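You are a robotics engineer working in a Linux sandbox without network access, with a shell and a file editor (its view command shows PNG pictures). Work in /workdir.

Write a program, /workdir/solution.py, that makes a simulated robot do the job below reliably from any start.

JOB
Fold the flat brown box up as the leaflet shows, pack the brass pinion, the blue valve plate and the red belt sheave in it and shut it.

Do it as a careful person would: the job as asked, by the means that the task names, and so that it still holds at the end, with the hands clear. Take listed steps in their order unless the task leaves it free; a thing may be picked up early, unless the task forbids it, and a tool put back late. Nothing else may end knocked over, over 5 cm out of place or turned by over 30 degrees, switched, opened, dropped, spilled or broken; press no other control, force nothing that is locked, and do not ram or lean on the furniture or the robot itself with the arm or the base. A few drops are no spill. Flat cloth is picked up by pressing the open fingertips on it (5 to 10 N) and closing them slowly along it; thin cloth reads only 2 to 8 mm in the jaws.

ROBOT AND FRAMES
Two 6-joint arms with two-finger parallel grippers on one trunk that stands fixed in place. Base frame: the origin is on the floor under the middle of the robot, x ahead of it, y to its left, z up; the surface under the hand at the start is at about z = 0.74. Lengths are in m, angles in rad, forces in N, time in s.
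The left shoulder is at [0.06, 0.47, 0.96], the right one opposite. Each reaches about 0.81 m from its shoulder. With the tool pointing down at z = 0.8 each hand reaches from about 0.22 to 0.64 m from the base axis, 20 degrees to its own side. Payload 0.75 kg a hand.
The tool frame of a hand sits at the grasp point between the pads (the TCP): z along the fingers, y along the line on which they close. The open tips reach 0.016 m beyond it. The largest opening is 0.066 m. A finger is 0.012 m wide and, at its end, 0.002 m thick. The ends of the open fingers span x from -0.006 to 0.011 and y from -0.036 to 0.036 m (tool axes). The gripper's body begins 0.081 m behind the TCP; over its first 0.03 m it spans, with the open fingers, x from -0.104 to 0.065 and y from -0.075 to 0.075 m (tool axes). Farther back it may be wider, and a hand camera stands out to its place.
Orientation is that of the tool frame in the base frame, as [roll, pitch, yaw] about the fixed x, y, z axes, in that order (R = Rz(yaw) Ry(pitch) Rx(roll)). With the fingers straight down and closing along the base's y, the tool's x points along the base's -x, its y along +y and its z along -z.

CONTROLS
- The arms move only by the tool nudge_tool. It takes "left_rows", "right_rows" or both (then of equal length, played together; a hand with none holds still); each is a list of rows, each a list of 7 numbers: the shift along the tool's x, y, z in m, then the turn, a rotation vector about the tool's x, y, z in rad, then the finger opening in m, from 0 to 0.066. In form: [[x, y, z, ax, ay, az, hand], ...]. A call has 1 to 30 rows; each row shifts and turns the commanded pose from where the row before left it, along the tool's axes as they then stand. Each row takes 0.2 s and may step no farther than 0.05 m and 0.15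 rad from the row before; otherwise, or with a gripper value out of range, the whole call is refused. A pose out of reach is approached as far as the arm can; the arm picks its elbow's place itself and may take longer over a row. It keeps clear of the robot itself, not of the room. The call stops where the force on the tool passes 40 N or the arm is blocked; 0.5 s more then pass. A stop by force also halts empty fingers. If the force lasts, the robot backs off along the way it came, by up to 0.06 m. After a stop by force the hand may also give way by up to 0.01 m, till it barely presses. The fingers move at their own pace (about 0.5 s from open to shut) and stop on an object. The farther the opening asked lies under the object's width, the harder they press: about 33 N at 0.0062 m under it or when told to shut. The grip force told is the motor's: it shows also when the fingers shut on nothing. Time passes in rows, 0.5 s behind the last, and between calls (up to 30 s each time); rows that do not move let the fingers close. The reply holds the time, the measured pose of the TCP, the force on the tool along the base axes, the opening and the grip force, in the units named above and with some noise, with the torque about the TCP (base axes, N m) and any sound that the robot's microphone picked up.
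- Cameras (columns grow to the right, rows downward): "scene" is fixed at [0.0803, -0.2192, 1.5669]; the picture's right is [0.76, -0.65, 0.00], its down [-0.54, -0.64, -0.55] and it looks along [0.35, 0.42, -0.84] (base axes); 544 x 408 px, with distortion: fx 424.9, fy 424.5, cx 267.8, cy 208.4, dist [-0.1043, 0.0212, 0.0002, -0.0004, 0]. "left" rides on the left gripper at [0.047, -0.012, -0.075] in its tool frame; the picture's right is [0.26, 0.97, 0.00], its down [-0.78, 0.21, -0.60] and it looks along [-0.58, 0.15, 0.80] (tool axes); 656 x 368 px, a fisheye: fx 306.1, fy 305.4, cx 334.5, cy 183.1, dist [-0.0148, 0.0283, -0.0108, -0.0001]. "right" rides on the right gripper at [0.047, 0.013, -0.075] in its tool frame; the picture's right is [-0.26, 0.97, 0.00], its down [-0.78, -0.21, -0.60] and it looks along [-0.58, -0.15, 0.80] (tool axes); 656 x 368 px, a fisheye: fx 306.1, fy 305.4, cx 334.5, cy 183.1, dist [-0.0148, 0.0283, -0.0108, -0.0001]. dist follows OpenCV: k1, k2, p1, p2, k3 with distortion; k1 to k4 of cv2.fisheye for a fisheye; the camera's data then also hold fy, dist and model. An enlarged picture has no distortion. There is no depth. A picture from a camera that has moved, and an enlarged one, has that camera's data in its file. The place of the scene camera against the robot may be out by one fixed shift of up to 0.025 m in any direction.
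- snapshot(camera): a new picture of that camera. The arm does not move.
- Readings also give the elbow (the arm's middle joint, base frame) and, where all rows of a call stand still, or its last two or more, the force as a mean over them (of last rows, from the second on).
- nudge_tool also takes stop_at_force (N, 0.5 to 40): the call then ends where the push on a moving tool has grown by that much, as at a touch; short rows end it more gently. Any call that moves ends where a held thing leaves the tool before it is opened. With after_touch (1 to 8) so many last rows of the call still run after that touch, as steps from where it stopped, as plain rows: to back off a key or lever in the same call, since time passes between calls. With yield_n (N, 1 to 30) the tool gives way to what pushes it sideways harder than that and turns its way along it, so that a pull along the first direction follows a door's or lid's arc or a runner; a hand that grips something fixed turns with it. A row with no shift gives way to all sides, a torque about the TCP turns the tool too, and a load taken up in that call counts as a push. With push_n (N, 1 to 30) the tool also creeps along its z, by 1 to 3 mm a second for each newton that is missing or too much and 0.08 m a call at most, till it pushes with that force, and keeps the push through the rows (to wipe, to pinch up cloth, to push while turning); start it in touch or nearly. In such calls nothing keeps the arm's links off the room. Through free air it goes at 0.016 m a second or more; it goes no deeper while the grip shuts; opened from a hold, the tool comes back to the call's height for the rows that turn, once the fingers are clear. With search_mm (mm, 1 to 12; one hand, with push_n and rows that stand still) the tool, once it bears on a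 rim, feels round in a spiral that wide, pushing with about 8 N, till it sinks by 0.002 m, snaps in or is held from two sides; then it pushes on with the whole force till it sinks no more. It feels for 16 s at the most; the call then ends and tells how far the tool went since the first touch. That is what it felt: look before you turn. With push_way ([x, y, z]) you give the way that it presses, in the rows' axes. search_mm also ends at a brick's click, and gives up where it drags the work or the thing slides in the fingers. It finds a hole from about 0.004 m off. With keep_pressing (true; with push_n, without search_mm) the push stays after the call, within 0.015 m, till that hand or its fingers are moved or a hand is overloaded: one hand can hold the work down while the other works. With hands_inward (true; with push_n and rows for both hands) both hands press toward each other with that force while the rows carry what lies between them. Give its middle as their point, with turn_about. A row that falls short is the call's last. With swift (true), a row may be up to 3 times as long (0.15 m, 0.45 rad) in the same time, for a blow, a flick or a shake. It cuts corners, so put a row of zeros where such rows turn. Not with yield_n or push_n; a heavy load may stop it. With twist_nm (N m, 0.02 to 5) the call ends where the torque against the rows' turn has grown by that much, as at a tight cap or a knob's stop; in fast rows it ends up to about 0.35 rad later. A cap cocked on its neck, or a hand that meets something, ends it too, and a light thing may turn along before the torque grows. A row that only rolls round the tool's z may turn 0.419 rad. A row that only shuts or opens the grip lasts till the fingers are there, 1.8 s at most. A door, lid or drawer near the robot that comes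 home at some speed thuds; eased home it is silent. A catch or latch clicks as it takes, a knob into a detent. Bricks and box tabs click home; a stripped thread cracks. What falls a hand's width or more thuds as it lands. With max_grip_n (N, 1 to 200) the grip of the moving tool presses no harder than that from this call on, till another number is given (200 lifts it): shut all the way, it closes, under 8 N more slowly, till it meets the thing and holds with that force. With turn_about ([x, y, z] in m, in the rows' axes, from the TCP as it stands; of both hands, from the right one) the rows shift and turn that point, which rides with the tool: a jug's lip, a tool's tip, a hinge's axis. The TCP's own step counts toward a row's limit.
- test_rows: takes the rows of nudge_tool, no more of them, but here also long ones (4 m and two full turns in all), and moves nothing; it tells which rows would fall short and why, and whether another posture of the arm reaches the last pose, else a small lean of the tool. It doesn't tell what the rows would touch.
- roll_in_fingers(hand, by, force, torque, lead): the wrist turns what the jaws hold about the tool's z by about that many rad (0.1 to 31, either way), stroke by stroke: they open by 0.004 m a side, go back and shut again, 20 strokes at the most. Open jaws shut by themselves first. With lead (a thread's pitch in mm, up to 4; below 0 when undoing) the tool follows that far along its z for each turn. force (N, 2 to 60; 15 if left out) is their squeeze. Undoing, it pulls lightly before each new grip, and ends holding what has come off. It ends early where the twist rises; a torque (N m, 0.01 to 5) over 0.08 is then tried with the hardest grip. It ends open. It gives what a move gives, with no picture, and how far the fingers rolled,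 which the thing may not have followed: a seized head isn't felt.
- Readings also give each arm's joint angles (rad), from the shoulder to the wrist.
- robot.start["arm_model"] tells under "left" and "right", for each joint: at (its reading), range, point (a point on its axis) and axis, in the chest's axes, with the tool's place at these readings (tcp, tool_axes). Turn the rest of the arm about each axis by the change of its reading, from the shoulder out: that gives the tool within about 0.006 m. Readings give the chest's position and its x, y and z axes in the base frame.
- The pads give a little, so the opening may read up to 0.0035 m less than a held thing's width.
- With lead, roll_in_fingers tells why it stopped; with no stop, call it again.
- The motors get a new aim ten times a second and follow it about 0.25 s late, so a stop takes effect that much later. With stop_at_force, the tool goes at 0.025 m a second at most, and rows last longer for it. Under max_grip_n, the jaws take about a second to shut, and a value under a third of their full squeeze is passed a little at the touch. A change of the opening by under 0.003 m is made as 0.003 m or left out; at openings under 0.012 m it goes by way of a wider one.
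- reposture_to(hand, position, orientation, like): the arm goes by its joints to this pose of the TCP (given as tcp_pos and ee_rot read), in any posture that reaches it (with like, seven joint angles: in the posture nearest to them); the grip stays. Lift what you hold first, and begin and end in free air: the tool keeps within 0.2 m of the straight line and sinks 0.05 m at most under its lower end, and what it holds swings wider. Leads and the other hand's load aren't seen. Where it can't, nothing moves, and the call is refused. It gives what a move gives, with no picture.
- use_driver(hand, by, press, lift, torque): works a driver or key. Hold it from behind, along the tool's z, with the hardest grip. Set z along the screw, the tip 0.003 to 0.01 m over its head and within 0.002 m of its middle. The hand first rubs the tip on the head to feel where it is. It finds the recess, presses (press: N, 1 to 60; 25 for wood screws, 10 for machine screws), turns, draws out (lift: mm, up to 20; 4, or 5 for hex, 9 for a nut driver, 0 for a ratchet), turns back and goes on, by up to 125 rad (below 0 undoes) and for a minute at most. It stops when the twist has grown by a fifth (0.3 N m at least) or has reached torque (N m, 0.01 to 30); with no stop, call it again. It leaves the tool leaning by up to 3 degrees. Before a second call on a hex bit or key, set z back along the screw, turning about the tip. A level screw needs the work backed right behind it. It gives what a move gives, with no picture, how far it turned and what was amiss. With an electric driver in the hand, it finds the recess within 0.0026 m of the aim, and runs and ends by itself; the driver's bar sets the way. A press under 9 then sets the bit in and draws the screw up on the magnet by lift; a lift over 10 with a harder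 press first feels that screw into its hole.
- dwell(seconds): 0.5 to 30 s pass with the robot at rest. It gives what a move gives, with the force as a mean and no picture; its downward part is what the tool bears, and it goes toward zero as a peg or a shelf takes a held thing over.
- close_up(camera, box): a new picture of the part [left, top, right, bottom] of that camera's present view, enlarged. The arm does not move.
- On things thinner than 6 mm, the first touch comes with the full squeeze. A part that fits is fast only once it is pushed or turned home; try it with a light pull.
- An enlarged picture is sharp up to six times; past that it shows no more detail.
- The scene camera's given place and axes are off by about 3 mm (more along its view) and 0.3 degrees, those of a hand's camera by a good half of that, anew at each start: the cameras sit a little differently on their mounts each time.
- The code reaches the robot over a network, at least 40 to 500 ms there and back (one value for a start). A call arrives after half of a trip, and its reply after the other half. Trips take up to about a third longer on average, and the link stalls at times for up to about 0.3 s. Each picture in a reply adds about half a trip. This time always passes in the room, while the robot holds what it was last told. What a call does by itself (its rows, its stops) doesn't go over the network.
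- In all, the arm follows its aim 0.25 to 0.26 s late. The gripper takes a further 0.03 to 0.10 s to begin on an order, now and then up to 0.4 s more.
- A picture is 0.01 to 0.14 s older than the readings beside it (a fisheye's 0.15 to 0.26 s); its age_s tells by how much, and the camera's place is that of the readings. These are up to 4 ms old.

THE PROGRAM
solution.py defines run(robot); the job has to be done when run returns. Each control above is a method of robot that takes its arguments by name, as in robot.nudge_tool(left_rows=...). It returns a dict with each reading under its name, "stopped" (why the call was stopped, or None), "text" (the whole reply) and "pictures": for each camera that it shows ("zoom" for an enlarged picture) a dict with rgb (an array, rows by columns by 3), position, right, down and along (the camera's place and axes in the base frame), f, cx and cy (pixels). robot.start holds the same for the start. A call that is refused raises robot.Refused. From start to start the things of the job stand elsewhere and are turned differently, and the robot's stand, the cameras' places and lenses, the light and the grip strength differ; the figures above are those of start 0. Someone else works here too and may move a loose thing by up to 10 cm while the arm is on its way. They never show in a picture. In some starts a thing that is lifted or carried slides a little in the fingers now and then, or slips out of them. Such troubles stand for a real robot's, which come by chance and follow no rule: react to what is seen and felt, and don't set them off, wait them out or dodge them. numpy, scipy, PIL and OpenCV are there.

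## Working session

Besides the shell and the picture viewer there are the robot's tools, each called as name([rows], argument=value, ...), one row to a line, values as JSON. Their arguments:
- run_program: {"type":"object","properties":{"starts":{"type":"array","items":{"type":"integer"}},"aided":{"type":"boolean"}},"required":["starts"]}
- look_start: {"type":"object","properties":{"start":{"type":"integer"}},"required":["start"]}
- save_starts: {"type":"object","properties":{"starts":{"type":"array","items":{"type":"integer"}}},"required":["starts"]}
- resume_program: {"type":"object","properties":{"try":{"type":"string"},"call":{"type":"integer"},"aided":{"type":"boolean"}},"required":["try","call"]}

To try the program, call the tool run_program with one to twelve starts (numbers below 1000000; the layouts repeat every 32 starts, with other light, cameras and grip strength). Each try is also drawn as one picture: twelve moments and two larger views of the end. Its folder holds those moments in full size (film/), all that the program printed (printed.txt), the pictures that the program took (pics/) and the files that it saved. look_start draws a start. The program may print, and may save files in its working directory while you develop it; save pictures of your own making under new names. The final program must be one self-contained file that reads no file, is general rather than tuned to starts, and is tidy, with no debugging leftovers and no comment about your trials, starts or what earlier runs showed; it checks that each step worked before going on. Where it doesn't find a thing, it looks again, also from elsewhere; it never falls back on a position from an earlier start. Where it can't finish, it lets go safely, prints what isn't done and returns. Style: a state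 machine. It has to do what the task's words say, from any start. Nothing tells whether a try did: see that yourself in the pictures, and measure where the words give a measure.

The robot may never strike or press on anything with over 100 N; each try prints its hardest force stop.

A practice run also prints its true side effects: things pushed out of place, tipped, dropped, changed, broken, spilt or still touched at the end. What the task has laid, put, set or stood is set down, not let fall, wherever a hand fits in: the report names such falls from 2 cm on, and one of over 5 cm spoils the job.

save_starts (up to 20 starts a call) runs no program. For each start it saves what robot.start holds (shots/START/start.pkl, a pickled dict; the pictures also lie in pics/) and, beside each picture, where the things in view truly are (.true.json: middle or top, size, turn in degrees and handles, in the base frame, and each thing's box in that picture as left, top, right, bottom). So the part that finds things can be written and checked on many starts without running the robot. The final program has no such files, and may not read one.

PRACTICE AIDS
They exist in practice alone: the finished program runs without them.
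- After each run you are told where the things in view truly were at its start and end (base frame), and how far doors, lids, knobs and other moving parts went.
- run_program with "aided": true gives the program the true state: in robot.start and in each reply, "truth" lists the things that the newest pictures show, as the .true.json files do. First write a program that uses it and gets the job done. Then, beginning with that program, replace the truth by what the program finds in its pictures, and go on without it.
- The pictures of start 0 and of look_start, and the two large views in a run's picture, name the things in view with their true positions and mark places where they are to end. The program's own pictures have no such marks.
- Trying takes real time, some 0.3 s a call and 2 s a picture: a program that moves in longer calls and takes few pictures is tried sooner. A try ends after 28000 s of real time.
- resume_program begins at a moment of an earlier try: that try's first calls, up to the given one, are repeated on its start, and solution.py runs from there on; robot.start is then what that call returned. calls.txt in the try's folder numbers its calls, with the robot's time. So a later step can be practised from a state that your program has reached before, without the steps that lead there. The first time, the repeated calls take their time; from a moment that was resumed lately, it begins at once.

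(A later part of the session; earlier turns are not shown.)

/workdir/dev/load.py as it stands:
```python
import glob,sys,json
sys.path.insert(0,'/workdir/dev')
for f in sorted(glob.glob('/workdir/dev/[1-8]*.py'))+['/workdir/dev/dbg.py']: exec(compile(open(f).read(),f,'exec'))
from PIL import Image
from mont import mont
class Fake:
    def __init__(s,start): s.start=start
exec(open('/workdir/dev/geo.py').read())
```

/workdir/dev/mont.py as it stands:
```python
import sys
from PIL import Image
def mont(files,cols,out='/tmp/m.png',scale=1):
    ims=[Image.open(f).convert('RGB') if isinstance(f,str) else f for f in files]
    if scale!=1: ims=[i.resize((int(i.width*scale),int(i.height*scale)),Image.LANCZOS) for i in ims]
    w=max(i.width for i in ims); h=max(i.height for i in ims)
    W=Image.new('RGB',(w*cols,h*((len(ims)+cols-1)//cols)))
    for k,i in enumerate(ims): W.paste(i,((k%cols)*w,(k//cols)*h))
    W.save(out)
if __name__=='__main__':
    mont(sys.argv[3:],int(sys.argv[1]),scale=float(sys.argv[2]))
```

```bash
cd /workdir; cat dev/60_pack.py dev/70_lid.py dev/80_job.py dev/45_parts.py
```

```text
LEAN = 15
BODY = np.array([(x, y, -0.094) for x in (-0.034, 0.03) for y in (-0.075, 0.075)]
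                + [(0.064, y, -0.084) for y in (-0.028, 0.028)] + [(-0.118, y, -0.096) for y in (-0.022, 0.022)])
LOOKOUTS = [(0.27, -0.32), (0.28, -0.12), (0.42, -0.34), (0.36, 0.0)]
PARKING = [np.array([x, y, TABLE + THICK]) for x in np.arange(0.32, 0.57, 0.02) for y in (-0.23, -0.27, -0.31)]


def leaning(heading):
    """Tool axes that lean toward a heading and close across it."""
    return rz(heading) @ ry(-np.radians(LEAN)) @ DOWN


class Packing(Hands):
    def survey(self, *needed):
        """Finds the parts; for those needed it looks again from elsewhere."""
        missing = set(needed)
        for lookout in [None] + LOOKOUTS:
            if lookout:
                point = np.array([*lookout, TABLE + 0.2])
                self.hover(self.right, point, self.upright(self.right, point, 0), OPEN, point[2])
            self.arms.play()
            views = self.view(self.right), self.view()
            for part in self.parts:
                near, far = (part.find(view, self.box) for view in views)
                share, place, yaw = near if near[0] > min(0.7, far[0]) else far
                self.found(part, near, far)
                if share > 0.55:
                    part.place, part.yaw = place, yaw
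                    missing.discard(part)
            if not missing:
                return
        raise Trouble(f"the {missing.pop().name} is not to be seen")

    def room(self, part, points, box=True):
        """How far these points keep from the other parts and from the box."""
        outlines = [other.footprint for other in self.parts if other is not part] + ([self.box.footprint] if box else [])
        return min(-cv2.pointPolygonTest(np.float32(outline), (point[0], point[1]), True)
                   for outline in outlines for point in points)

    def grip(self, part, place):
        """The room that the handiest grip on the part would have there, and the tool's axes for it."""
        shoulder, grips = self.right.shoulder, []
        outward = np.arctan2(*(place - shoulder)[1::-1])
        for turn in np.radians(np.arange(-90, 91, 15)) if part.round else [wrap(2 * (part.yaw - outward)) / 2]:
            axes = leaning(outward + turn)
            tip = place - 0.013 * UP
            fingers = [tip + side * 0.036 * axes[:, 1] for side in (-1, 1)]
            room = min(0.572 - np.linalg.norm(tip - (HAND + TIP[2]) * axes[:, 2] - shoulder),
                       (tip + BODY @ axes.T)[:, 0].min() - 0.19,
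                       self.room(part, fingers, self.box.angle["far side"] > 45) - 0.012, 0.02)
            grips.append((room - 0.002 * abs(turn), axes))
        return max(grips, key=lambda grip: grip[0])

    def approach(self, part, axes, opening):
        """Goes over a part and tells whether it still lies there."""
        expected = part.place
        self.hover(self.right, expected - 0.075 * axes[:, 2] + 0.012 * axes[:, 0], axes, opening)
        self.survey(part)
        return np.linalg.norm(part.place - expected) < 0.015

    def back_off(self, part):
        """Rises from a part and looks where it lies now."""
        arm = self.right
        self.rise(arm)
        tip, axes = arm.target
        arm.line(tip + 0.04 * axes[:, 0] + 0.02 * UP, opening=OPEN)
        self.survey(part)

    def slide(self, part, goal):
        """Draws a part over its support with the fingertips on its top."""
        arm = self.right
        axes = self.upright(arm, part.place, 0) if part.place[0] > 0.3 else self.tool(-20, 0, 90)
        if self.approach(part, axes, 0.022):
            arm.line(part.place + 0.025 * UP)
            self.land(arm, part.place - 0.001 * UP, 8)
            self.probe('on')
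            way = (goal - part.place) * (1, 1, 0)
            arm.line(force=arm.last.force + 3 * unit(way))
            arm.line(arm.target[0] + way, pace=0.012)
            arm.wait(1)
            self.probe('slid')
            self.back_off(part)

    def handier(self, part):
        """A place near the part, with a free way to it, where it is easier to take."""
        def worth(goal):
            clear = self.room(part, np.linspace(part.place, goal, 5)[1:]) - part.radius
            return min(self.grip(part, goal)[0], 0.01) + min(clear, 0.005) - 0.05 * np.linalg.norm(goal - part.place)

        return max((part.place + far * np.array([*way, 0]) for far in (0.03, 0.06, 0.09) for way in CIRCLE), key=worth)

    def pick(self, part):
        """Tries to take a part and tells whether the fingers hold it."""
        arm = self.right
        room, axes = self.grip(part, part.place)
        if room < 0:
            self.slide(part, self.handier(part))
            return False
        if not self.approach(part, axes, OPEN):
            return False
        axes = axes if part.round else self.grip(part, part.place)[1]
        tip = part.place - 0.012 * UP + 0.002 * np.cross(axes[:, 1], UP)
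        arm.line(tip + 0.025 * UP, axes, pace=0.02)
        arm.line(tip, pace=0.008)
        arm.wait(1)
        self.probe('down')
        arm.wait(5, 0.0)
        self.arms.play()
        self.probe('shut')
        if abs(arm.opening - part.width) < 0.006:
            return True
        arm.wait(3, OPEN)
        self.back_off(part)
        return False

    def carry(self, part, goal, heading, height):
        """Takes the part in the fingers to a place of its top's middle and sets it down there."""
        arm = self.right
        tip = goal + arm.target[0][2] * UP - part.place[2] * UP
        try:
            self.rise(arm, TABLE + height)
            self.probe('up')
            arm.line(np.r_[tip[:2], TABLE + height], leaning(heading), pace=0.03)
            self.probe('over')
            arm.line(tip + 0.015 * UP, pace=0.015)
            arm.line(tip, pace=0.005)
            arm.line(force=-3 * UP, rows=2)
            self.arms.play(carrying=True)
            self.probe('set')
        except Trouble:
            if arm.opening > part.width - 0.008:
                raise
        arm.line(opening=part.width + 0.012, force=np.zeros(3), rows=4)
        self.back_off(part)

    def park(self, part):
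        """Puts a part aside, clear of the ground that the folding takes."""
        for _ in range(8):
            if part.footprint[:, 1].max() < -0.185 and self.grip(part, part.place)[0] > 0:
                return
            if self.pick(part):
                goal = max(PARKING, key=lambda goal: min(self.room(part, [goal]), 0.07) - 0.03 * np.linalg.norm(goal - part.place))
                self.carry(part, goal, np.arctan2(*(goal - self.right.shoulder)[1::-1]), 0.04)
        raise Trouble(f"the {part.name} could not be put aside")

    def pack(self, part):
        for _ in range(8):
            u, v, _ = self.box.local(part.place)
            if np.hypot(u - part.spot[0], v - part.spot[1]) < 12:
                return
            if abs(u) < 88 and abs(v) < 72:
                self.slide(part, self.box.at(*part.spot, 21))
            elif self.pick(part):
                self.carry(part, self.box.at(*part.spot, 21), self.box.yaw + np.pi / 2, 0.07)
        raise Trouble(f"the {part.name} could not be packed")


class Shutting(Card):
    def lift_lid(self, arm, holder):
        """Lifts the far edge of the lid until it stays clear of the table."""
        flap = Flap(self.box, "back wall", 0, 224.5, self.tool(8, -18, 100), OPEN)
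        self.raise_edge(arm, holder, flap, 10, 28)
        self.let_down(arm, holder, flap)
        self.tracker.expect("lid", 5, 4)

    def raise_back(self, arm):
        """Gets under the lid's edge and swings it up until the back wall stands against the ears."""
        flap = Flap(self.box, "back wall", 0, 224.5, self.tool(0, -45, 90), OPEN)
        outside = flap.tip(0, 0.236) + 0.004 * UP
        self.hover(arm, outside, flap.axes, OPEN)
        arm.line(outside + 0.015 * UP, pace=0.025)
        arm.line(outside, pace=0.008)
        arm.line(flap.tip(0, 0.204) + 0.004 * UP, pace=0.008)
        self.probe('under')
        for degrees in np.r_[3:20:3, 20:109:4]:
            arm.line(flap.tip(degrees, 0.202), force=1.5 * flap.spoke(degrees + 90), pace=0.03)
            if degrees in (20,32,48,72,96): self.probe(int(degrees))
        arm.wait(10)
        self.probe('top')
        for degrees in range(100, 39, -10):
            arm.line(flap.tip(degrees, 0.202), force=np.zeros(3), pace=0.045)
        arm.line(flap.tip(40, 0.25))
        self.tracker.expect("back wall", 52, 8)
        self.tracker.expect("lid", 5, 5)

    def lay_lid(self, arm, u, v):
        """Presses the raised lid down on the table and holds it there."""
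        axes = self.tool(0, 26, 0)
        angles = {crease: self.box.angle[crease] for crease in ("back wall", "lid")}
        path = [self.box.copy({crease: angle * share for crease, angle in angles.items()}).on("lid", u, v, 3)
                for share in np.linspace(1.3, 0, 14)]
        self.hover(arm, path[0], axes, 0.0)
        for tip in path:
            arm.line(tip)
        self.probe('laid')
        self.land(arm, self.box.at(u, v, 2), 25)
        for crease in angles:
            self.tracker.expect(crease, 0, 2)

    def lift_panel(self, name, width, axes, along, push=14):
        arm, holder = self.left, self.right
        flap = Flap(self.box, name, along, width, axes, OPEN)
        self.raise_edge(arm, holder, flap, push, 38)
        self.let_down(arm, holder, flap)
        self.tracker.expect(name, 16, 8)
        self.look(3, 2, folds=[(name, 0, 40)])

    def fold_wing(self, sign):
        name = "far wing" if sign > 0 else "near wing"
        axes = self.tool(-11 * sign, -28 if sign > 0 else -22, 180 + 10 * sign)
        if sign < 0:
            self.hover(self.left, self.box.at(0, 280, 0), axes, OPEN)
        self.hover(self.left, Flap(self.box, name, 195, 38.5, axes, OPEN).tip(0, 0.048), axes, OPEN)
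        self.look()
        self.lift_panel(name, 38.5, axes, 195)
        self.bend(self.left, Flap(self.box, name, 222, 38.5, axes, 0.03), 157, 0.22)
        self.rise(self.left)
        self.look(3, 2, folds=[(name, 0, 120)])

    def fold_flap(self):
        axes = self.tool(8, -18, 100)
        self.hover(self.left, Flap(self.box, "flap", 5, 37, axes, OPEN).tip(0, 0.046), axes, OPEN)
        self.look()
        self.lift_panel("flap", 37, axes, 5, 16)
        self.bend(self.left, Flap(self.box, "flap", 40, 37, self.tool(0, -26, 90), 0.024), 172, 0.3)
        self.rise(self.left)
        self.look(3, 2, folds=[("flap", 0, 120)])


class Job(Folding, Packing, Shutting):
    pass


# The parts: outlines in m, the width that the fingers take and the place in the box in mm

THICK = 0.018
CIRCLE = np.array([(cos(a), sin(a)) for a in range(0, 360, 15)])


class Part:
    def __init__(self, name, paint, outline, spot):
        self.name, self.paint, self.outline, self.spot = name, paint, np.array(outline), spot
        self.width, self.radius = np.ptp(self.outline[:, 1]), np.linalg.norm(self.outline, axis=1).max()
        self.round = len(outline) > 4
        self.place, self.yaw = None, 0.0

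    @property
    def footprint(self):
        return self.place[:2] + self.outline @ rz(self.yaw)[:2, :2].T

    def silhouette(self, eye, middle, yaw, cell, size):
        """The part as the eye sees it, drawn round its middle on the level of its top."""
        top = self.outline @ rz(yaw)[:2, :2].T
        foot = top + (eye[:2] - middle[:2] - top) * THICK / (eye[2] - middle[2] + THICK)
        image = np.zeros((2 * size + 1, 2 * size + 1), np.uint8)
        corners = np.int32((np.vstack([top, foot])[:, ::-1] / cell + size) * 16)
        return cv2.fillConvexPoly(image, cv2.convexHull(corners), 1, shift=4)

    def fit(self, view, evidence, middle):
        """The share of the part that shows near a guess, and the place of its top's middle and its yaw there."""
        cell, size, reach = 0.001, 65, 30
        corner = middle[:2] - (size + reach) * cell
        plan = view.plan(evidence, middle[2], cell, (corner, corner + (2 * (size + reach) + 0.5) * cell))
        inside, around = np.maximum(plan, -0.7).astype(np.float32), np.maximum(plan, 0).astype(np.float32)
        best = (-np.inf,)
        for yaw in np.radians([0] if self.round else np.arange(0, 180, 3)):
            shape = self.silhouette(view.eye, middle, yaw, cell, size)
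            rim = cv2.dilate(shape, np.ones((17, 17))) - shape
            score = (cv2.matchTemplate(inside, shape.astype(np.float32), cv2.TM_CCORR)
                     - cv2.matchTemplate(around, rim.astype(np.float32), cv2.TM_CCORR)) / shape.sum()
            if score.max() > best[0]:
                peak = np.argwhere(score > score.max() - 0.01).mean(0)
                best = score.max(), middle + np.r_[(peak - reach) * cell, 0], yaw
        return best

    def find(self, view, box):
        """The best match of the part in a picture: its share, its place and its yaw."""
        paint, on_box = view.paint[self.paint], Tracker.cover(view, box, NAMES)
        evidence = np.where(paint, 1.0, -1.0 * (view.table | view.card))
        if self.paint == "brass":
            evidence[view.card & ~paint & (cv2.dilate(np.uint8(on_box), np.ones((7, 7))) == 0)] = 0.6
        cell = 0.004
        plan = view.plan(np.maximum(evidence, 0), TABLE + THICK, cell).astype(np.float32)
        blobs = cv2.blur(plan, (11, 11)) - 1.5 * cv2.blur(plan, (31, 31))
        peaks = np.argwhere((blobs == cv2.dilate(blobs, np.ones((13, 13)))) & (blobs > 0.1))
        peaks = sorted(peaks, key=lambda peak: -blobs[tuple(peak)])[:3]
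        guesses = [np.r_[AREA[0] + cell * peak, TABLE + THICK] for peak in peaks]
        for guess in guesses:
            guess[2] += 2 * HALF * (box.cast(guess, -UP[None])[0][0] >= 0)
        return max((self.fit(view, evidence, guess) for guess in guesses), key=lambda fit: fit[0], default=(0, None, 0))


def parts():
    return [Part("brass pinion", "brass", 0.0235 * CIRCLE, (-32, -28)),
            Part("blue valve plate", "blue", np.array([(33, 20), (-33, 20), (-33, -20), (33, -20)]) / 1000, (35, 0)),
            Part("red belt sheave", "red", 0.025 * CIRCLE, (-32, 30))]
```

```bash
cd /workdir; cat dev/40_sight.py dev/harness.py dev/dbg.py dev/dry.py dev/mk dev/out
```

```text
# Sight: the box's outline in the pictures tells its place, its creases and the errors of the arms

BOX, FOLDS = slice(0, 6), slice(6, 20)
JOINTS = {"left": slice(20, 26), "right": slice(35, 41)}
SHIFT = {"left": slice(26, 29), "right": slice(41, 44)}
MOUNT = {"left": slice(29, 35), "right": slice(44, 50), "scene": slice(50, 56)}
BLUR = slice(56, 62)
AREA = np.array([[0.15, -0.55], [0.85, 0.75]])


def balanced(picture):
    """The picture without its colour cast, as told by the robot's own dark grey parts."""
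    rgb = cv2.GaussianBlur(np.asarray(picture, np.float32), (0, 0), 0.7)
    bright, clipped = rgb.mean(2), rgb[..., 0] > 245
    grey = rgb[(bright > 12) & (bright < np.clip(np.percentile(bright, 30), 30, 70))]
    grey = grey[np.ptp(grey, axis=1) < 0.45 * grey.mean(1)]
    if len(grey) > 500:
        rgb /= np.median(grey / grey.mean(1, keepdims=True), 0) ** 0.85
    red, green, blue = rgb.transpose(2, 0, 1)
    red[clipped] = np.maximum(red, green + 0.67 * (green - blue))[clipped]
    return rgb


class View:
    """A picture with the place of its camera."""

    def __init__(self, picture, camera, arm=None):
        self.picture, self.camera, self.arm = picture, camera, arm
        self.q = arm.q.copy() if arm else None
        self.told = (np.array(picture["position"]), Rotation.from_matrix(
            np.stack([picture["right"], picture["down"], picture["along"]], 1)).as_matrix())
        self.eye, self.axes = self.told
        self.rgb = balanced(picture["rgb"])
        red, green, blue = self.rgb.transpose(2, 0, 1)
        self.bright, self.warmth = self.rgb.mean(2), np.log((red + 5) / (blue + 5))
        self.yellowness = (green - blue) / np.maximum(red - blue, 1)
        self.card = (self.warmth > 0.22) & (self.warmth < 0.8) & (np.abs(self.yellowness - 0.6) < 0.25) & (self.bright > 35)
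        self.table = (self.warmth < -0.04) & (self.warmth > -0.45) & (self.bright > 45)
        self.paint = {"red": (self.warmth > 0.45) & (np.abs(self.yellowness) < 0.3),
                      "blue": (self.warmth < -0.55) & (self.bright > 15),
                      "brass": (self.warmth > 0.2) & (self.yellowness > np.interp(self.warmth, (0.5, 0.7), (0.72, 0.52)))}

    def correct(self, mount):
        """Puts the camera where the errors of its arm and of its mount say that it is."""
        self.eye, self.axes = self.told
        if self.arm:
            (read_tip, read_axes, _), (tip, axes) = self.arm.chain(self.q), self.arm.place(self.q)
            turn = axes @ read_axes.T
            self.eye, self.axes = tip + turn @ (self.eye - read_tip), turn @ self.axes
        self.eye, self.axes = self.eye + self.axes @ mount[:3], self.axes @ rotation(mount[3:])

    def project(self, points):
        x, y, z = np.moveaxis((points - self.eye) @ self.axes, -1, 0)
        model, k = self.picture.get("model"), self.picture.get("dist")
        if model == "fisheye":
            r = np.hypot(x, y) + 1e-12
            t = np.arctan2(r, z)
            scale = t * np.polyval([*k[::-1], 1], np.minimum(t, 1.4) ** 2) / r
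            a, b = x * scale, y * scale
        else:
            a, b = x / np.maximum(z, 1e-3), y / np.maximum(z, 1e-3)
            if model == "radial":
                r2 = np.minimum(a * a + b * b, 1.5)
                scale = np.polyval([k[4], k[1], k[0], 1], r2)
                a, b = (a * scale + 2 * k[2] * a * b + k[3] * (r2 + 2 * a * a),
                        b * scale + k[2] * (r2 + 2 * b * b) + 2 * k[3] * a * b)
        f = self.picture["f"]
        return np.stack([f * a + self.picture["cx"], self.picture.get("fy", f) * b + self.picture["cy"]], -1)

    def plan(self, image, height, cell, area=AREA):
        """The picture as seen from straight above on a level plane: rows along x, columns along y."""
        x, y = np.meshgrid(*(np.arange(a, b, cell) for a, b in zip(*area)), indexing="ij")
        points = np.stack([x, y, np.full(x.shape, height)], -1)
        return self.sample(image, self.project(points), 0) * (unit(points - self.eye) @ self.axes[:, 2] > 0.4)

    @staticmethod
    def sample(image, pixels, outside=np.nan):
        return map_coordinates(image.astype(np.float32), [pixels[..., 1], pixels[..., 0]], order=1, cval=outside)


def twist(about, axes):
    """What shifts along these axes and turns round them through a point do, as shifts and turns about the origin."""
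    return np.block([[axes, np.cross(about, axes.T).T], [np.zeros((3, 3)), axes]])


class Tracker:
    """A Kalman filter over the box and the errors of arms and cameras, fed with the box's edges."""

    def __init__(self, arms):
        self.arms, self.box = arms, Box()
        self.mount = {camera: np.zeros(6) for camera in MOUNT}
        spread = np.zeros(BLUR.stop)
        for hand in JOINTS:
            spread[JOINTS[hand]] = [0.012, 0.012, 0.015, 0.05, 0.05, 0.05]
            spread[SHIFT[hand]] = 0.002
            spread[MOUNT[hand]] = [0.0015] * 3 + [0.003] * 3
        spread[MOUNT["scene"]] = [0.012] * 3 + [0.005] * 3
        self.covariance = np.diag(spread ** 2)

    def forget(self, indices, spread):
        self.covariance[indices, :] = self.covariance[:, indices] = 0
        self.covariance[indices, indices] = np.square(spread)

    def loosen(self, mm=2.0, degrees=1.0):
        """The box may have slid; it lies flat on the table."""
        self.box.origin[2], self.box.axes = TABLE + HALF, rz(self.box.yaw)
        self.covariance[[0, 1, 5], [0, 1, 5]] += np.array([mm / 1000, mm / 1000, np.radians(degrees)]) ** 2
        self.forget([2, 3, 4], [0.0001, 0.001, 0.001])

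    def expect(self, crease, degrees, spread):
        self.box.angle[crease] = degrees
        self.forget([FOLDS.start + CREASES.index(crease)], [np.radians(spread)])

    def doubt(self, crease):
        index = FOLDS.start + CREASES.index(crease)
        return np.degrees(np.sqrt(self.covariance[index, index]))

    def apply(self, change):
        self.box.origin = self.box.origin + change[:3]
        self.box.axes = rotation(change[3:6]) @ self.box.axes
        for crease, turn in zip(CREASES, change[FOLDS]):
            self.box.angle[crease] += np.degrees(turn)
        for arm in self.arms.both:
            arm.offset = arm.offset + change[JOINTS[arm.name]]
            arm.shift = arm.shift + change[SHIFT[arm.name]]
        for camera in MOUNT:
            self.mount[camera] = self.mount[camera] + change[MOUNT[camera]]

    def influence(self, view, points, panels, gradient):
        """How each unknown changes a pixel measure that has this gradient at these points of the box."""
        wrench = np.c_[gradient, np.cross(points, gradient)]
        rows = np.zeros((len(points), BLUR.stop))
        rows[:, BOX] = wrench @ twist(self.box.origin, np.eye(3))
        for index, crease in enumerate(CREASES):
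            _, pivot, axis, _ = PANELS[crease]
            axis = self.box.frame(crease)[0] @ [*axis, 0]
            rows[:, FOLDS.start + index] = wrench @ np.r_[np.cross(self.box.on(crease, *pivot), axis), axis]
        rows[:, FOLDS] *= CARRIES[panels]
        rows[:, MOUNT[view.camera]] = rows[:, BLUR] = -wrench @ twist(view.eye, view.axes)
        if view.arm:
            tip, _, jacobian = view.arm.chain(view.q + view.arm.offset)
            rows[:, JOINTS[view.camera]] = -wrench @ twist(tip, np.eye(3)) @ jacobian
            rows[:, SHIFT[view.camera]] = -gradient
        return rows

    def outline(self, view):
        """The points where the box should stand against the background, and the picture's normal there."""
        frames = [self.box.frame(name) for name in NAMES]
        axes, shifts = np.array([f[0] for f in frames])[EDGE_PANEL], np.array([f[1] for f in frames])[EDGE_PANEL]
        points = np.einsum("nij,nj->ni", axes, EDGE_POINT) + shifts
        outward, face = np.einsum("nij,nj->ni", axes, EDGE_NORMAL), axes[:, :, 2]
        rays = points - view.eye
        corner = np.sign((rays * face).sum(1) * (rays * outward).sum(1))[:, None]
        points = points - corner * HALF * face
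        rays = points - view.eye
        across = unit(np.cross(rays, np.cross(face, outward)))
        across *= np.sign((across * (outward - corner * face)).sum(1))[:, None]
        margin = 3 * np.linalg.norm(rays, axis=1)[:, None] / view.picture["f"]
        free = (self.box.cast(view.eye, rays + across * margin)[0] < 0) & (rays @ view.axes[:, 2] > 0.01)
        points, across, tangent = points[free], across[free], np.cross(face, outward)[free]
        pixels = view.project(points)
        slopes = np.stack([(view.project(points + step) - pixels) * 1e5 for step in np.eye(3) / 1e5], 2)
        normal = unit(np.einsum("nij,nj->ni", slopes, tangent)[:, ::-1] * (1, -1) + 1e-9)
        gradient = np.einsum("ni,nij->nj", normal, slopes)
        sign = np.sign((gradient * across).sum(1))[:, None]
        return points, EDGE_PANEL[free], pixels, normal * sign, gradient * sign

    @staticmethod
    def edges(view, pixels, normal, reach):
        """How far along each normal the card gives way to the background, and where it does so at all."""
        steps = np.arange(-np.ceil(reach.max()) - 4, np.ceil(reach.max()) + 4.1, 0.5)
        line = pixels[:, None] + steps[None, :, None] * normal[:, None]
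        contrast, card, warmth, bright = (view.sample(image, line) for image in (
            view.rgb[..., 0] - view.rgb[..., 2], view.card, view.warmth, view.bright))
        fall = np.nan_to_num(contrast[:, 5:-7] - contrast[:, 7:-5])
        near = np.abs(steps[6:-6]) / reach[:, None]
        lit = bright[:, 12:] / (bright[:, :-12] + 1)
        behind = (warmth[:, 12:] < -0.04) & (lit > 0.3) | (warmth[:, 12:] < 0.12) & (lit > 0.55)
        fits = (card[:, :-12] > 0.5) & behind & (near <= 1)
        score = np.where(fits, fall * (1 - 0.5 * near), 0)
        each, best = np.arange(len(pixels)), np.clip(score.argmax(1), 1, score.shape[1] - 2)
        a, b, c = fall[each, best - 1], fall[each, best], fall[each, best + 1]
        return steps[6:-6][best] + 0.25 * np.clip((a - c) / (a - 2 * b + c - 1e-6), -1, 1), score[each, best] > 4

    def search(self, view, turn=180):
        """The box whose flat panels best cover the card that the picture shows, and the share that they cover."""
        cell, middle = 0.004, 85
        evidence = view.plan(view.card.astype(np.float32) - view.table, TABLE + 2 * HALF, cell).astype(np.float32)
        best = (-np.inf, None)
        for yaw in self.box.yaw + np.radians(np.arange(-turn, turn, 3)):
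            flat, whole = np.zeros((2, 2 * middle + 1, 2 * middle + 1), np.uint8)
            for name in NAMES:
                corners = np.array(PANELS[name][3]) @ rz(yaw)[:2, :2].T / 1000 / cell + middle
                lying = all(abs(self.box.angle[crease]) < 20 for crease in carried_by(name))
                for image in (flat, whole) if lying else (whole,):
                    cv2.fillPoly(image, [np.int32(corners[:, ::-1] * 16)], 1, shift=4)
            rim = cv2.dilate(flat, np.ones((9, 9))) > whole
            score = cv2.filter2D(evidence, -1, flat.astype(np.float32) - rim, borderType=cv2.BORDER_CONSTANT) / flat.sum()
            if score.max() > best[0]:
                best = score.max(), Box(*(AREA[0] + cell * np.array(np.unravel_index(score.argmax(), score.shape))), yaw)
        return best[1], best[0]

    @staticmethod
    def cover(view, box, names):
        """Where in the picture these panels are."""
        image = np.zeros(view.card.shape, np.uint8)
        for name in names:
            axes, shift = box.frame(name)
            pixels = view.project(EDGE_POINT[EDGE_PANEL == NAMES.index(name)] @ axes.T + shift)
            cv2.fillPoly(image, [np.int32(np.clip(pixels, -2000, 2000) * 16)], 1, shift=4)
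        return image > 0

    def scan(self, views, crease, angles):
        """For each of these angles of a crease: by how many square mm the panels on it cover more card than table."""
        moved = [name for name in NAMES if crease in carried_by(name)]
        scores = np.zeros(len(angles))
        for view in views:
            free = ~self.cover(view, self.box, [name for name in NAMES if name not in moved])
            pixel = 1000 * np.linalg.norm(self.box.on(crease, *PANELS[crease][3][0]) - view.eye) / view.picture["f"]
            evidence = (view.card.astype(np.float32) - view.table) * free * pixel ** 2
            scores += [evidence[self.cover(view, self.box.copy({crease: a}), moved)].sum() for a in angles]
        return scores

    def leap(self, view, seen):
        """The likeliest change of the unknowns that puts the box where a search saw it."""
        spots = [(u, v, 3) for u in (-90, 90) for v in (-120, 0, 120, 240)]
        points, goals = (np.array([box.at(*spot) for spot in spots]) for box in (self.box, seen))
        rows, misses = [], []
        for point, goal in zip(points, goals):
            ray = unit(goal - view.eye)
            across = np.eye(3) - np.outer(ray, ray)
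            rows.append(self.influence(view, np.array([point] * 3), [0] * 3, across))
            misses.append(across @ (goal - point))
        rows, misses = np.vstack(rows), np.concatenate(misses)
        gain = self.covariance @ rows.T
        return gain @ np.linalg.solve(rows @ gain + 0.008 ** 2 * np.eye(len(rows)), misses)

    def update(self, view, wide=False):
        """Fits the model to a picture. Returns how many points of its outline lie on an edge there."""
        view.correct(self.mount[view.camera])
        seen, share = self.search(view, 45) if wide else (None, 0)
        self.forget(list(range(BLUR.start, BLUR.stop)), [0.0003] * 3 + [0.0015] * 3)
        prior = self.covariance + 1e-14 * np.eye(BLUR.stop)
        information, change = np.linalg.inv(prior), self.leap(view, seen) if share > 0.2 else np.zeros(BLUR.stop)
        self.apply(change)
        for limit in (30, 30, 20, 12, 8, 5, 3, 2.5):
            view.correct(self.mount[view.camera] + change[BLUR])
            points, panels, pixels, normal, gradient = self.outline(view)
            rows = self.influence(view, points, panels, gradient)
            reach = np.clip(3 * np.sqrt(((rows @ prior) * rows).sum(1)), 2.5, limit)
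            miss, found = self.edges(view, pixels, normal, reach) if len(points) else (reach, reach < 0)
            if found.sum() < 12:
                self.apply(-change)
                return 0
            rows, miss, step = rows[found], miss[found], np.zeros(BLUR.stop)
            for floor in (max(0.5, limit / 4), max(0.5, limit / 8), 0.5, 0.5, 0.5):
                left = miss - rows @ step
                scale = max(floor, 1.5 * np.median(np.abs(left)))
                weight = 0.25 / (scale ** 2 + left ** 2)
                total = information + rows.T @ (rows * weight[:, None])
                step = np.linalg.solve(total, rows.T @ (weight * miss) - information @ change)
            self.apply(step)
            change = change + step
        self.covariance = np.linalg.inv(total)
        view.correct(self.mount[view.camera] + change[BLUR])
        return int((np.abs(miss - rows @ step) < 1.0).sum())


class Counted:
    def __init__(s, robot, n=0): s._r=robot; s.start=robot.start; s.Refused=robot.Refused; s.n=n
    def __getattr__(s, k):
        f=getattr(s._r,k)
        def g(**kw):
            s.n+=1; return f(**kw)
        return g
def save(job,name):
    r=job.robot; job.robot=job.arms.robot=None; rep=job.arms.reply; job.arms.reply={k:v for k,v in rep.items() if k!='pictures'}
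    def flat(o): return {k:v for k,v in o.__dict__.items() if k not in ('robot','arms','left','right','both','tracker','box','scene','parts')}
    pickle.dump(dict(n=r.n,parts=[(p.place,p.yaw) for p in job.parts],scene={k:v for k,v in job.scene.picture.items() if k!='rgb'},job=flat(job),arms=flat(job.arms),left=flat(job.left),right=flat(job.right),tracker=flat(job.tracker),box=flat(job.box)) | {'left':{**flat(job.left),'done':tuple(job.left.done)},'right':{**flat(job.right),'done':tuple(job.right.done)}},open(f'state_{r.n}_{name}.pkl','wb'))
    job.robot=job.arms.robot=r; print(f'## call {r.n} {name}', tline(job.arms.reply))
def begin(robot,state=None):
    C=Counted(robot)
    if state:
        import base64; S=pickle.loads(base64.b64decode(state)); C.n=S['n']
        C.start={**S['arms']['reply'],'pictures':{'scene':{**S['scene'],'rgb':np.zeros((408,544,3),np.uint8)} if 'scene' in S else C.snapshot(camera='scene')['pictures']['scene']}}
    job=Job(C)
    if state:
        for k,o in dict(job=job,arms=job.arms,left=job.left,right=job.right,tracker=job.tracker,box=job.box).items(): o.__dict__.update(S[k])
        for a in job.arms.both: a.done=Step(*a.done)
        for p,x in zip(job.parts,S.get('parts',[])): p.place,p.yaw=x
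    return job
def rep(job,tag,*arms):
    print(tag,tdiff(job.arms.reply),*[f"| {a.name[0]} {np.round(job.box.local(a.pose[0]),1)} e{np.round(job.box.axes.T@(a.pose[0]-a.target[0])*1000,1)} F{np.round(job.box.axes.T@a.force).astype(int)} g{a.opening*1000:.1f}/{job.arms.reply[a.name+'_finger_force']:.0f}" for a in arms], job.arms.heard)
def zoom(job,name,size=0.13,at=(0,0,20)):
    v=job.scene
    c=job.box.at(*at); p=v.project(c); r=size*v.picture['f']/np.linalg.norm(c-v.eye)
    b=[int(max(0,p[0]-r*4/3)),int(max(0,p[1]-r)),int(min(543,p[0]+r*4/3)),int(min(407,p[1]+r))]
    im=job.robot.close_up(camera='scene',box=b)['pictures']['zoom']['rgb']; cv2.imwrite(f'z_{job.robot.n:03d}_{name}.png',np.asarray(im)[...,::-1])
def fin(p,ax,g=OPEN,s=1): return p+s*ax[:,1]*g/2
def est(job):
    b=job.box; return f"est {np.round(b.origin[:2],4)} y{np.degrees(b.yaw):.1f} "+' '.join(f"{SHORT[c]}={a:.0f}({job.tracker.doubt(c):.0f})" for c,a in b.angle.items() if abs(a)>=0.5)
def peek(job,*arms):
    for a in arms:
        v=job.view(a); n=job.tracker.update(v); draw(job.tracker,v,f'd_{job.robot.n:03d}_{a.name}.png'); print('look',a.name,n,est(job))
def err(job):
    r=job.last_truth; B=truth(r).get('flat brown box'); b=job.box
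    s=f"t={r['clock']:.0f} "
    if B: s+=f"d{np.round((b.origin[:2]-B['centre'][:2])*1000).astype(int)} dy{np.degrees(b.yaw)-B['yaw']:.1f} @{B['centre'][:2]}{B['yaw']:.0f}"+(f" TILT{B['tilt']}" if B['tilt'] else '')
    else: s+=f"est@{np.round(b.origin[:2],3)}{np.degrees(b.yaw):.0f}"
    T=job.true_angle
    for c,a in b.angle.items():
        t=T.get(c,0)
        if abs(a)>=1 or abs(t)>=1:
            x=f" {SHORT[c]}={t:.0f}/{a:.0f}"+(f"({job.tracker.doubt(c):.0f})" if job.tracker.doubt(c)>2.5 else '')
            if job.said.get(c)!=x: s+=x
            job.said[c]=x
    return s
_look=Hands.look; _update=Tracker.update
def look(self,*a,**k):
    self.views=[]
    def upd(tr,view,*a,**k): self.views.append(view); return _update(tr,view,*a,**k)
    Tracker.update=upd; n=_look(self,*a,**k); Tracker.update=_update
    ims=[draw(self.tracker,v) for v in self.views]; ims=[cv2.resize(i,(int(i.shape[1]*500/i.shape[0]),500),interpolation=cv2.INTER_AREA) for i in ims]
    cv2.imwrite(f'd_{self.robot.n:03d}.jpg',np.hstack(ims)[...,::-1]); del self.views
    self.last_truth=self.robot.seen; self.true_angle=self.robot.angles; self.__dict__.setdefault('said',{})
    print(f'look {self.robot.n}',n,err(self)); del self.last_truth; return n
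Hands.look=look
def _getattr(s,k):
    f=getattr(s._r,k)
    def g(**kw):
        s.n+=1; r=f(**kw); s.angles.update(true_angles(r)); s.things.update(truth(r))
        if 'flat brown box' in truth(r): s.seen['truth']=r['truth']
        if 'clock' in r: s.seen['clock']=r['clock']
        if k=='nudge_tool':
            odd=[l[:200] for l in r['text'].splitlines() if l.strip() and not re.match(r'(left|right)[_ ]|clock|chest|truth',l) and re.sub(r'[-0-9.]+','',l)[:40] not in _odd]
            if odd: print('   TEXT',s.n,odd,[x for x in r if not re.match('left_|right_|chest|clock|text|truth|pictures|stopped',x)])
            _odd.update(re.sub(r'[-0-9.]+','',l)[:40] for l in odd if not re.search('click|thud|sound|hear|crack',l))
        return r
    return g
Counted.__getattr__=_getattr; Counted.angles={}; Counted.seen={}
def seed(job):
    B=truth(job.robot.start)['flat brown box']; job.tracker.box=Box(*B['centre'][:2],np.radians(B['yaw'])); job.tracker.loosen(12,2)
def seed(job):
    job.tracker.box=job.tracker.search(View(job.robot.start['pictures']['scene'],'scene'))[0]; job.tracker.loosen(30,4)
def probe(self,tag):
    if PROBE and (PROBE is True or str(tag).split()[0] in map(str,PROBE)): self.arms.play(carrying=tag in ('up','over')); rep(self,tag,*([a for a in self.arms.both if a.done.force[2]>-17] or self.arms.both))
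Hands.probe=probe; PROBE=False
def scanned(self,c,a,s):
    if SCAN: print('   scan',SHORT[c],'best',a[s.argmax()],(s-s.max()).astype(int)[::2].tolist())
Hands.scanned=scanned; SCAN=True
def felt(job,arm,off=np.zeros(3)):
    tip,ax,J=arm.chain(arm.q); F=arm.force; M=np.array(job.arms.reply[arm.name+'_torque'])
    tau=J.T@np.r_[F,M+np.cross(-ax@TIP,F)]
    Jc=J[:3]+np.cross(J[3:].T,off).T; sg=np.array([0.35,3.4,1.7,0.12,0.13,0.125])
    A=Jc.T/sg[:,None]; f=np.linalg.lstsq(A,tau/sg,rcond=None)[0]
    return f"felt{np.round(job.box.axes.T@f,1)} res{np.round((tau-Jc.T@f)/sg,1)} way{np.round(arm.way).astype(int)} dq{np.round((arm.q-arm.done.q)*1000).astype(int)}"
_told={}
def tdiff(r):
    B=truth(r).get('flat brown box',{}); now={SHORT[c]:round(a) for c,a in true_angles(r).items()}
    if B: now['@']=f"{B['centre'][:2]}{B['yaw']:.0f}"+(f"T{B['tilt']}" if B['tilt'] else '')
    s=' '.join(f'{k}={v}' for k,v in now.items() if _told.get(k,0)!=v); _told.update(now); return f"t={r['clock']:.0f} {s}"

def halted(self,moving,stop): print('   HALT',stop[:40],[(a.name,np.round(a.force).tolist(),round(a.opening*1000,1)) for a in self.both],[a.name for a in moving])
Arms.halted=halted
_odd=set()
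def found(self,part,near,far):
    T=self.robot.things.get(part.name); 
    def f(x): return f"{x[0]:.2f}"+(f"{np.round((x[1][:2]-T['centre'][:2])*1000).astype(int)}"+('' if part.round else f"{(np.degrees(x[2])-T['yaw']+90)%180-90:.0f}") if T and x[1] is not None else '')
    self.__dict__.setdefault('ftxt',[]).append(f"{part.paint} {T['centre'][:2] if T else ''} {f(near)} {f(far)}")
    if part is self.parts[-1]: print('  seen',self.robot.n,' | '.join(self.__dict__.pop('ftxt')))
Hands.found=found; Counted.things={}
def bw(job):
    T=truth(job.arms.reply); L=T.get('lid'); 
    if not L or 'back wall' in T: return ''
    h=(L['centre'][2]-0.7415)*1000; v=job.box.local(np.array(L['centre']))[1]-76.5; l=L['now']
    return f" BW~{np.degrees(np.arctan2(h,v)-np.arctan2(72*sin(l),45+72*cos(l))):.0f}"
_rep=rep
def rep(job,tag,*arms): _rep(job,str(tag)+bw(job),*arms)


import pickle
np.set_printoptions(precision=3, suppress=True, linewidth=200)
TN = {'far side':'right side','near side':'left side','far front ear':'right front ear','near front ear':'left front ear','far back ear':'right back ear','near back ear':'left back ear','far wing':'right lid wing','near wing':'left lid wing','flap':'lid flap'}
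SHORT = dict(zip(CREASES,'fS nS fFE nFE fBE nBE FW WT IW BW L fW nW FL'.split()))
def truth(r): return {t['name'].replace('flat brown box ',''):t for t in r.get('truth',[])}
def true_angles(r):
    T=truth(r); return {c:T[TN.get(c,c)]['now'] for c in CREASES if TN.get(c,c) in T}
def tline(r,all=False):
    B=truth(r).get('flat brown box',{})
    return f"t={r['clock']:.0f} {B.get('centre')} y{B.get('yaw')} t{B.get('tilt')} "+' '.join(f"{SHORT[c]}={a:.0f}" for c,a in true_angles(r).items() if all or abs(a)>=0.5)
def draw(tr,view,name=None):
    im=np.ascontiguousarray(view.picture['rgb']).copy(); im=cv2.resize(im,None,fx=2,fy=2,interpolation=cv2.INTER_CUBIC)
    _,_,px,_,_=tr.outline(view)
    for p in px: cv2.circle(im,tuple(np.int32(np.clip((p*2+0.5)*4,-1e5,1e5))),4,(255,0,0),-1,cv2.LINE_AA,2)
    if name: cv2.imwrite(name,im[...,::-1])
    return im
# offline walk-through with clearance figures
exec(open('/workdir/dev/load.py').read())
import pickle
class Dry(Job):
    verbose=True
    def look(self,*a,**k): self.arms.play(); return [99]*3
def _play(self,**o):
    import inspect
    who=[f.function for f in inspect.stack()[1:4] if f.function not in ('look','<module>')]
    if not any(a.steps for a in self.both): self.heard=''; return
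    n=max(len(a.steps) for a in self.both); self.level(); box=self.job.box
    gap=(1e9,0); body={a.name:(1e9,'') for a in self.both}; q3={a.name:9 for a in self.both}; q5=dict(q3); dq=dict.fromkeys(q3,0); xm=dict(q3); xx=dict.fromkeys(q3,0); last=None
    for i,st in enumerate(zip(*[a.steps for a in self.both])):
        if last is not None and all(np.allclose(s.q,l.q) for s,l in zip(st,last)): continue
        C=[]
        for k,(a,s) in enumerate(zip(self.both,st)):
            c=cloud(*a.place(s.q),s.opening); C.append(np.vstack(c)[::3]); P=c[2][::2]
            g={SHORT.get(k,k):v for k,v in panel_gap(box,P[P[:,2]<TABLE+0.26]).items()} if (P[:,2]<TABLE+0.26).any() else {}; g['table']=(P[:,2].min()-TABLE)*1000
            m=min(g,key=g.get); body[a.name]=min(body[a.name],(g[m],f'{m}@{i}'))
            q3[a.name]=min(q3[a.name],s.q[2]); q5[a.name]=min(q5[a.name],abs(s.q[4])); low=C[-1][C[-1][:,2]<0.875]
            if len(low): xm[a.name]=min(xm[a.name],low[:,0].min()); xx[a.name]=max(xx[a.name],low[:,0].max())
            if last is not None: dq[a.name]=max(dq[a.name],np.abs(s.q-last[k].q).max())
        gap=min(gap,(cKDTree(C[0]).query(C[1])[0].min()*1000,i)); last=st
    print(f"{'/'.join(who[:2]):28s} n={n:3d} gap={gap[0]:.0f}@{gap[1]} "+' | '.join(f"{a.name[0]}: body {body[a.name][0]:.0f} {body[a.name][1]} q3 {q3[a.name]:.2f} q5 {q5[a.name]:.2f} dq {dq[a.name]:.2f} x {xm[a.name]:.2f}..{xx[a.name]:.2f} q456 {np.round(a.steps[-1].q[3:],1)}" for a in self.both))
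    for a in self.both: a.done=a.steps[-1]; a.q=a.done.q.copy(); a.opening=a.done.opening; a.steps=[]
    self.heard=''
Arms.play=_play
def dry(x,y,yaw=0,angles={}):
    job=Dry(Fake(pickle.load(open('/workdir/shots/8/start.pkl','rb')))); job.arms.job=job; job.tracker.box=Box(x,y,np.radians(yaw)).copy(angles); return job
Dry.probe=lambda s,t:None
#!/bin/bash
# dev/mk [state.pkl] < experiment
cd /workdir; (cat dev/[1-8]*.py dev/dbg.py dev/harness.py; if [ -n "$1" ]; then echo "STATE='$(base64 -w0 $1)'"; else echo STATE=None; fi; cat -) > solution.py; python3 -m py_compile solution.py
#!/bin/bash
cat $(ls -d /workdir/runs/* | tail -1)/printed.txt | grep -v '^  File\|^    \|^Traceback' | cut -c1-${1:-260}
```

View /workdir/start0/pics/000_scene.png

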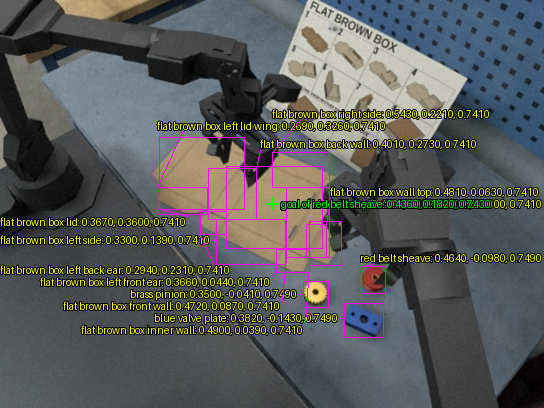

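```bash
cd /workdir; ls; ls runs | head -8; ls runs/001*/ runs/001*/pics | head -50
```

```text
__pycache__
dev
pics
runs
shots
solution.py
start0
002_start2
003_start2
004_start2
005_start14
006_start14
007_start7
008_start7
009_start7ls: cannot access 'runs/001*/': No such file or directory
ls: cannot access 'runs/001*/pics': No such file or directory
```

```bash
cd /workdir; ls runs/002*/ runs/002*/pics runs/003*/ runs/003*/pics runs/004*/ runs/004*/pics pics | head -90
```

```text
pics:

runs/002_start2/:
calls.txt
film
film.png
pics
printed.txt
solution.py

runs/002_start2/pics:
000_left.json
000_left.png
000_right.json
000_right.png
000_scene.json
000_scene.png
001_zoom.json
001_zoom.png
002_zoom.json
002_zoom.png
003_zoom.json
003_zoom.png
004_zoom.json
004_zoom.png
005_zoom.json
005_zoom.png
006_zoom.json
006_zoom.png

runs/003_start2/:
calls.txt
film
film.png
pics
printed.txt
solution.py

runs/003_start2/pics:
000_left.json
000_left.png
000_right.json
000_right.png
000_scene.json
000_scene.png
032_left.json
032_left.png
033_zoom.json
033_zoom.png
034_zoom.json
034_zoom.png
038_left.json
038_left.png
039_zoom.json
039_zoom.png
040_zoom.json
040_zoom.png
044_left.json
044_left.png
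045_zoom.json
045_zoom.png
046_zoom.json
046_zoom.png
050_left.json
050_left.png
051_zoom.json
051_zoom.png
052_zoom.json
052_zoom.png
053_zoom.json
053_zoom.png
054_zoom.json
054_zoom.png
055_zoom.json
055_zoom.png
056_zoom.json
056_zoom.png
057_zoom.json
057_zoom.png
058_zoom.json
058_zoom.png

runs/004_start2/:
calls.txt
film
film.png
grip.pkl
pics
printed.txt
solution.py
```

```bash
cd /workdir; python3 dev/mont.py 3 0.8 runs/003_start2/pics/05[3-8]_zoom.png; python3 -c "
from PIL import Image; print(Image.open('/tmp/m.png').size)"
```

```text
(1305, 656)
```

View /tmp/m.png

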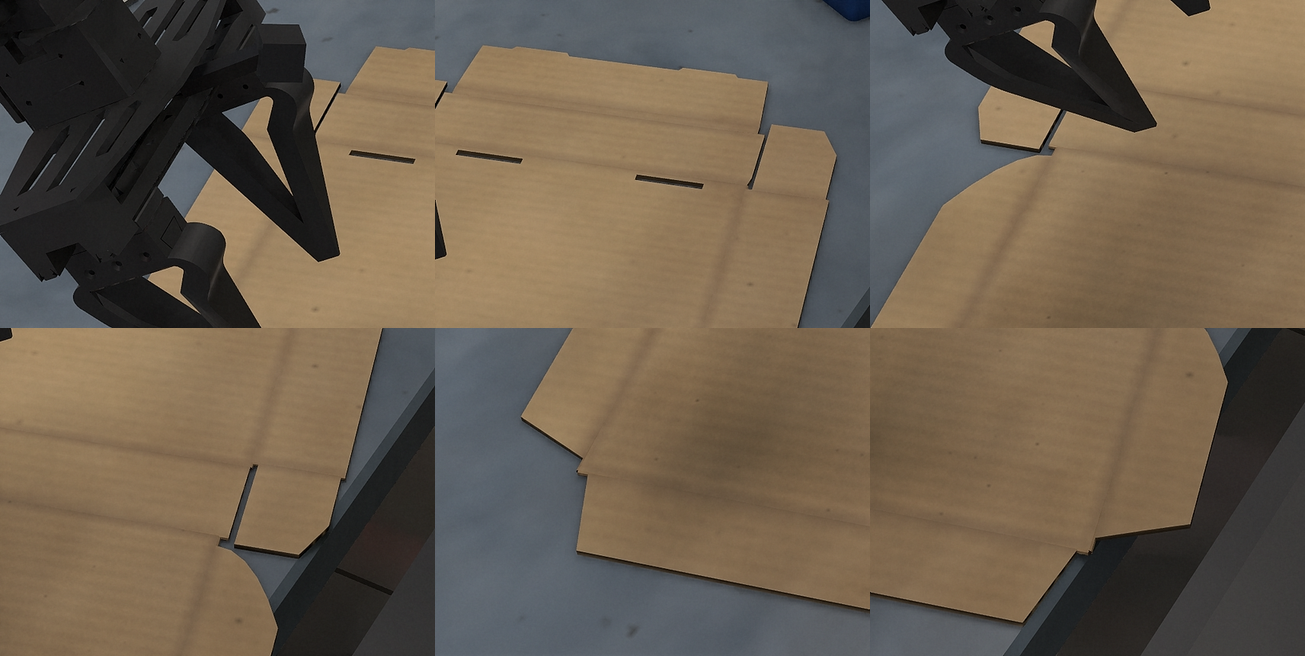

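```bash
cd /workdir; python3 dev/mont.py 3 0.9 runs/002_start2/pics/00[1-6]_zoom.png; python3 -c "
from PIL import Image; print(Image.open('/tmp/m.png').size)"
```

```text
(1467, 738)
```

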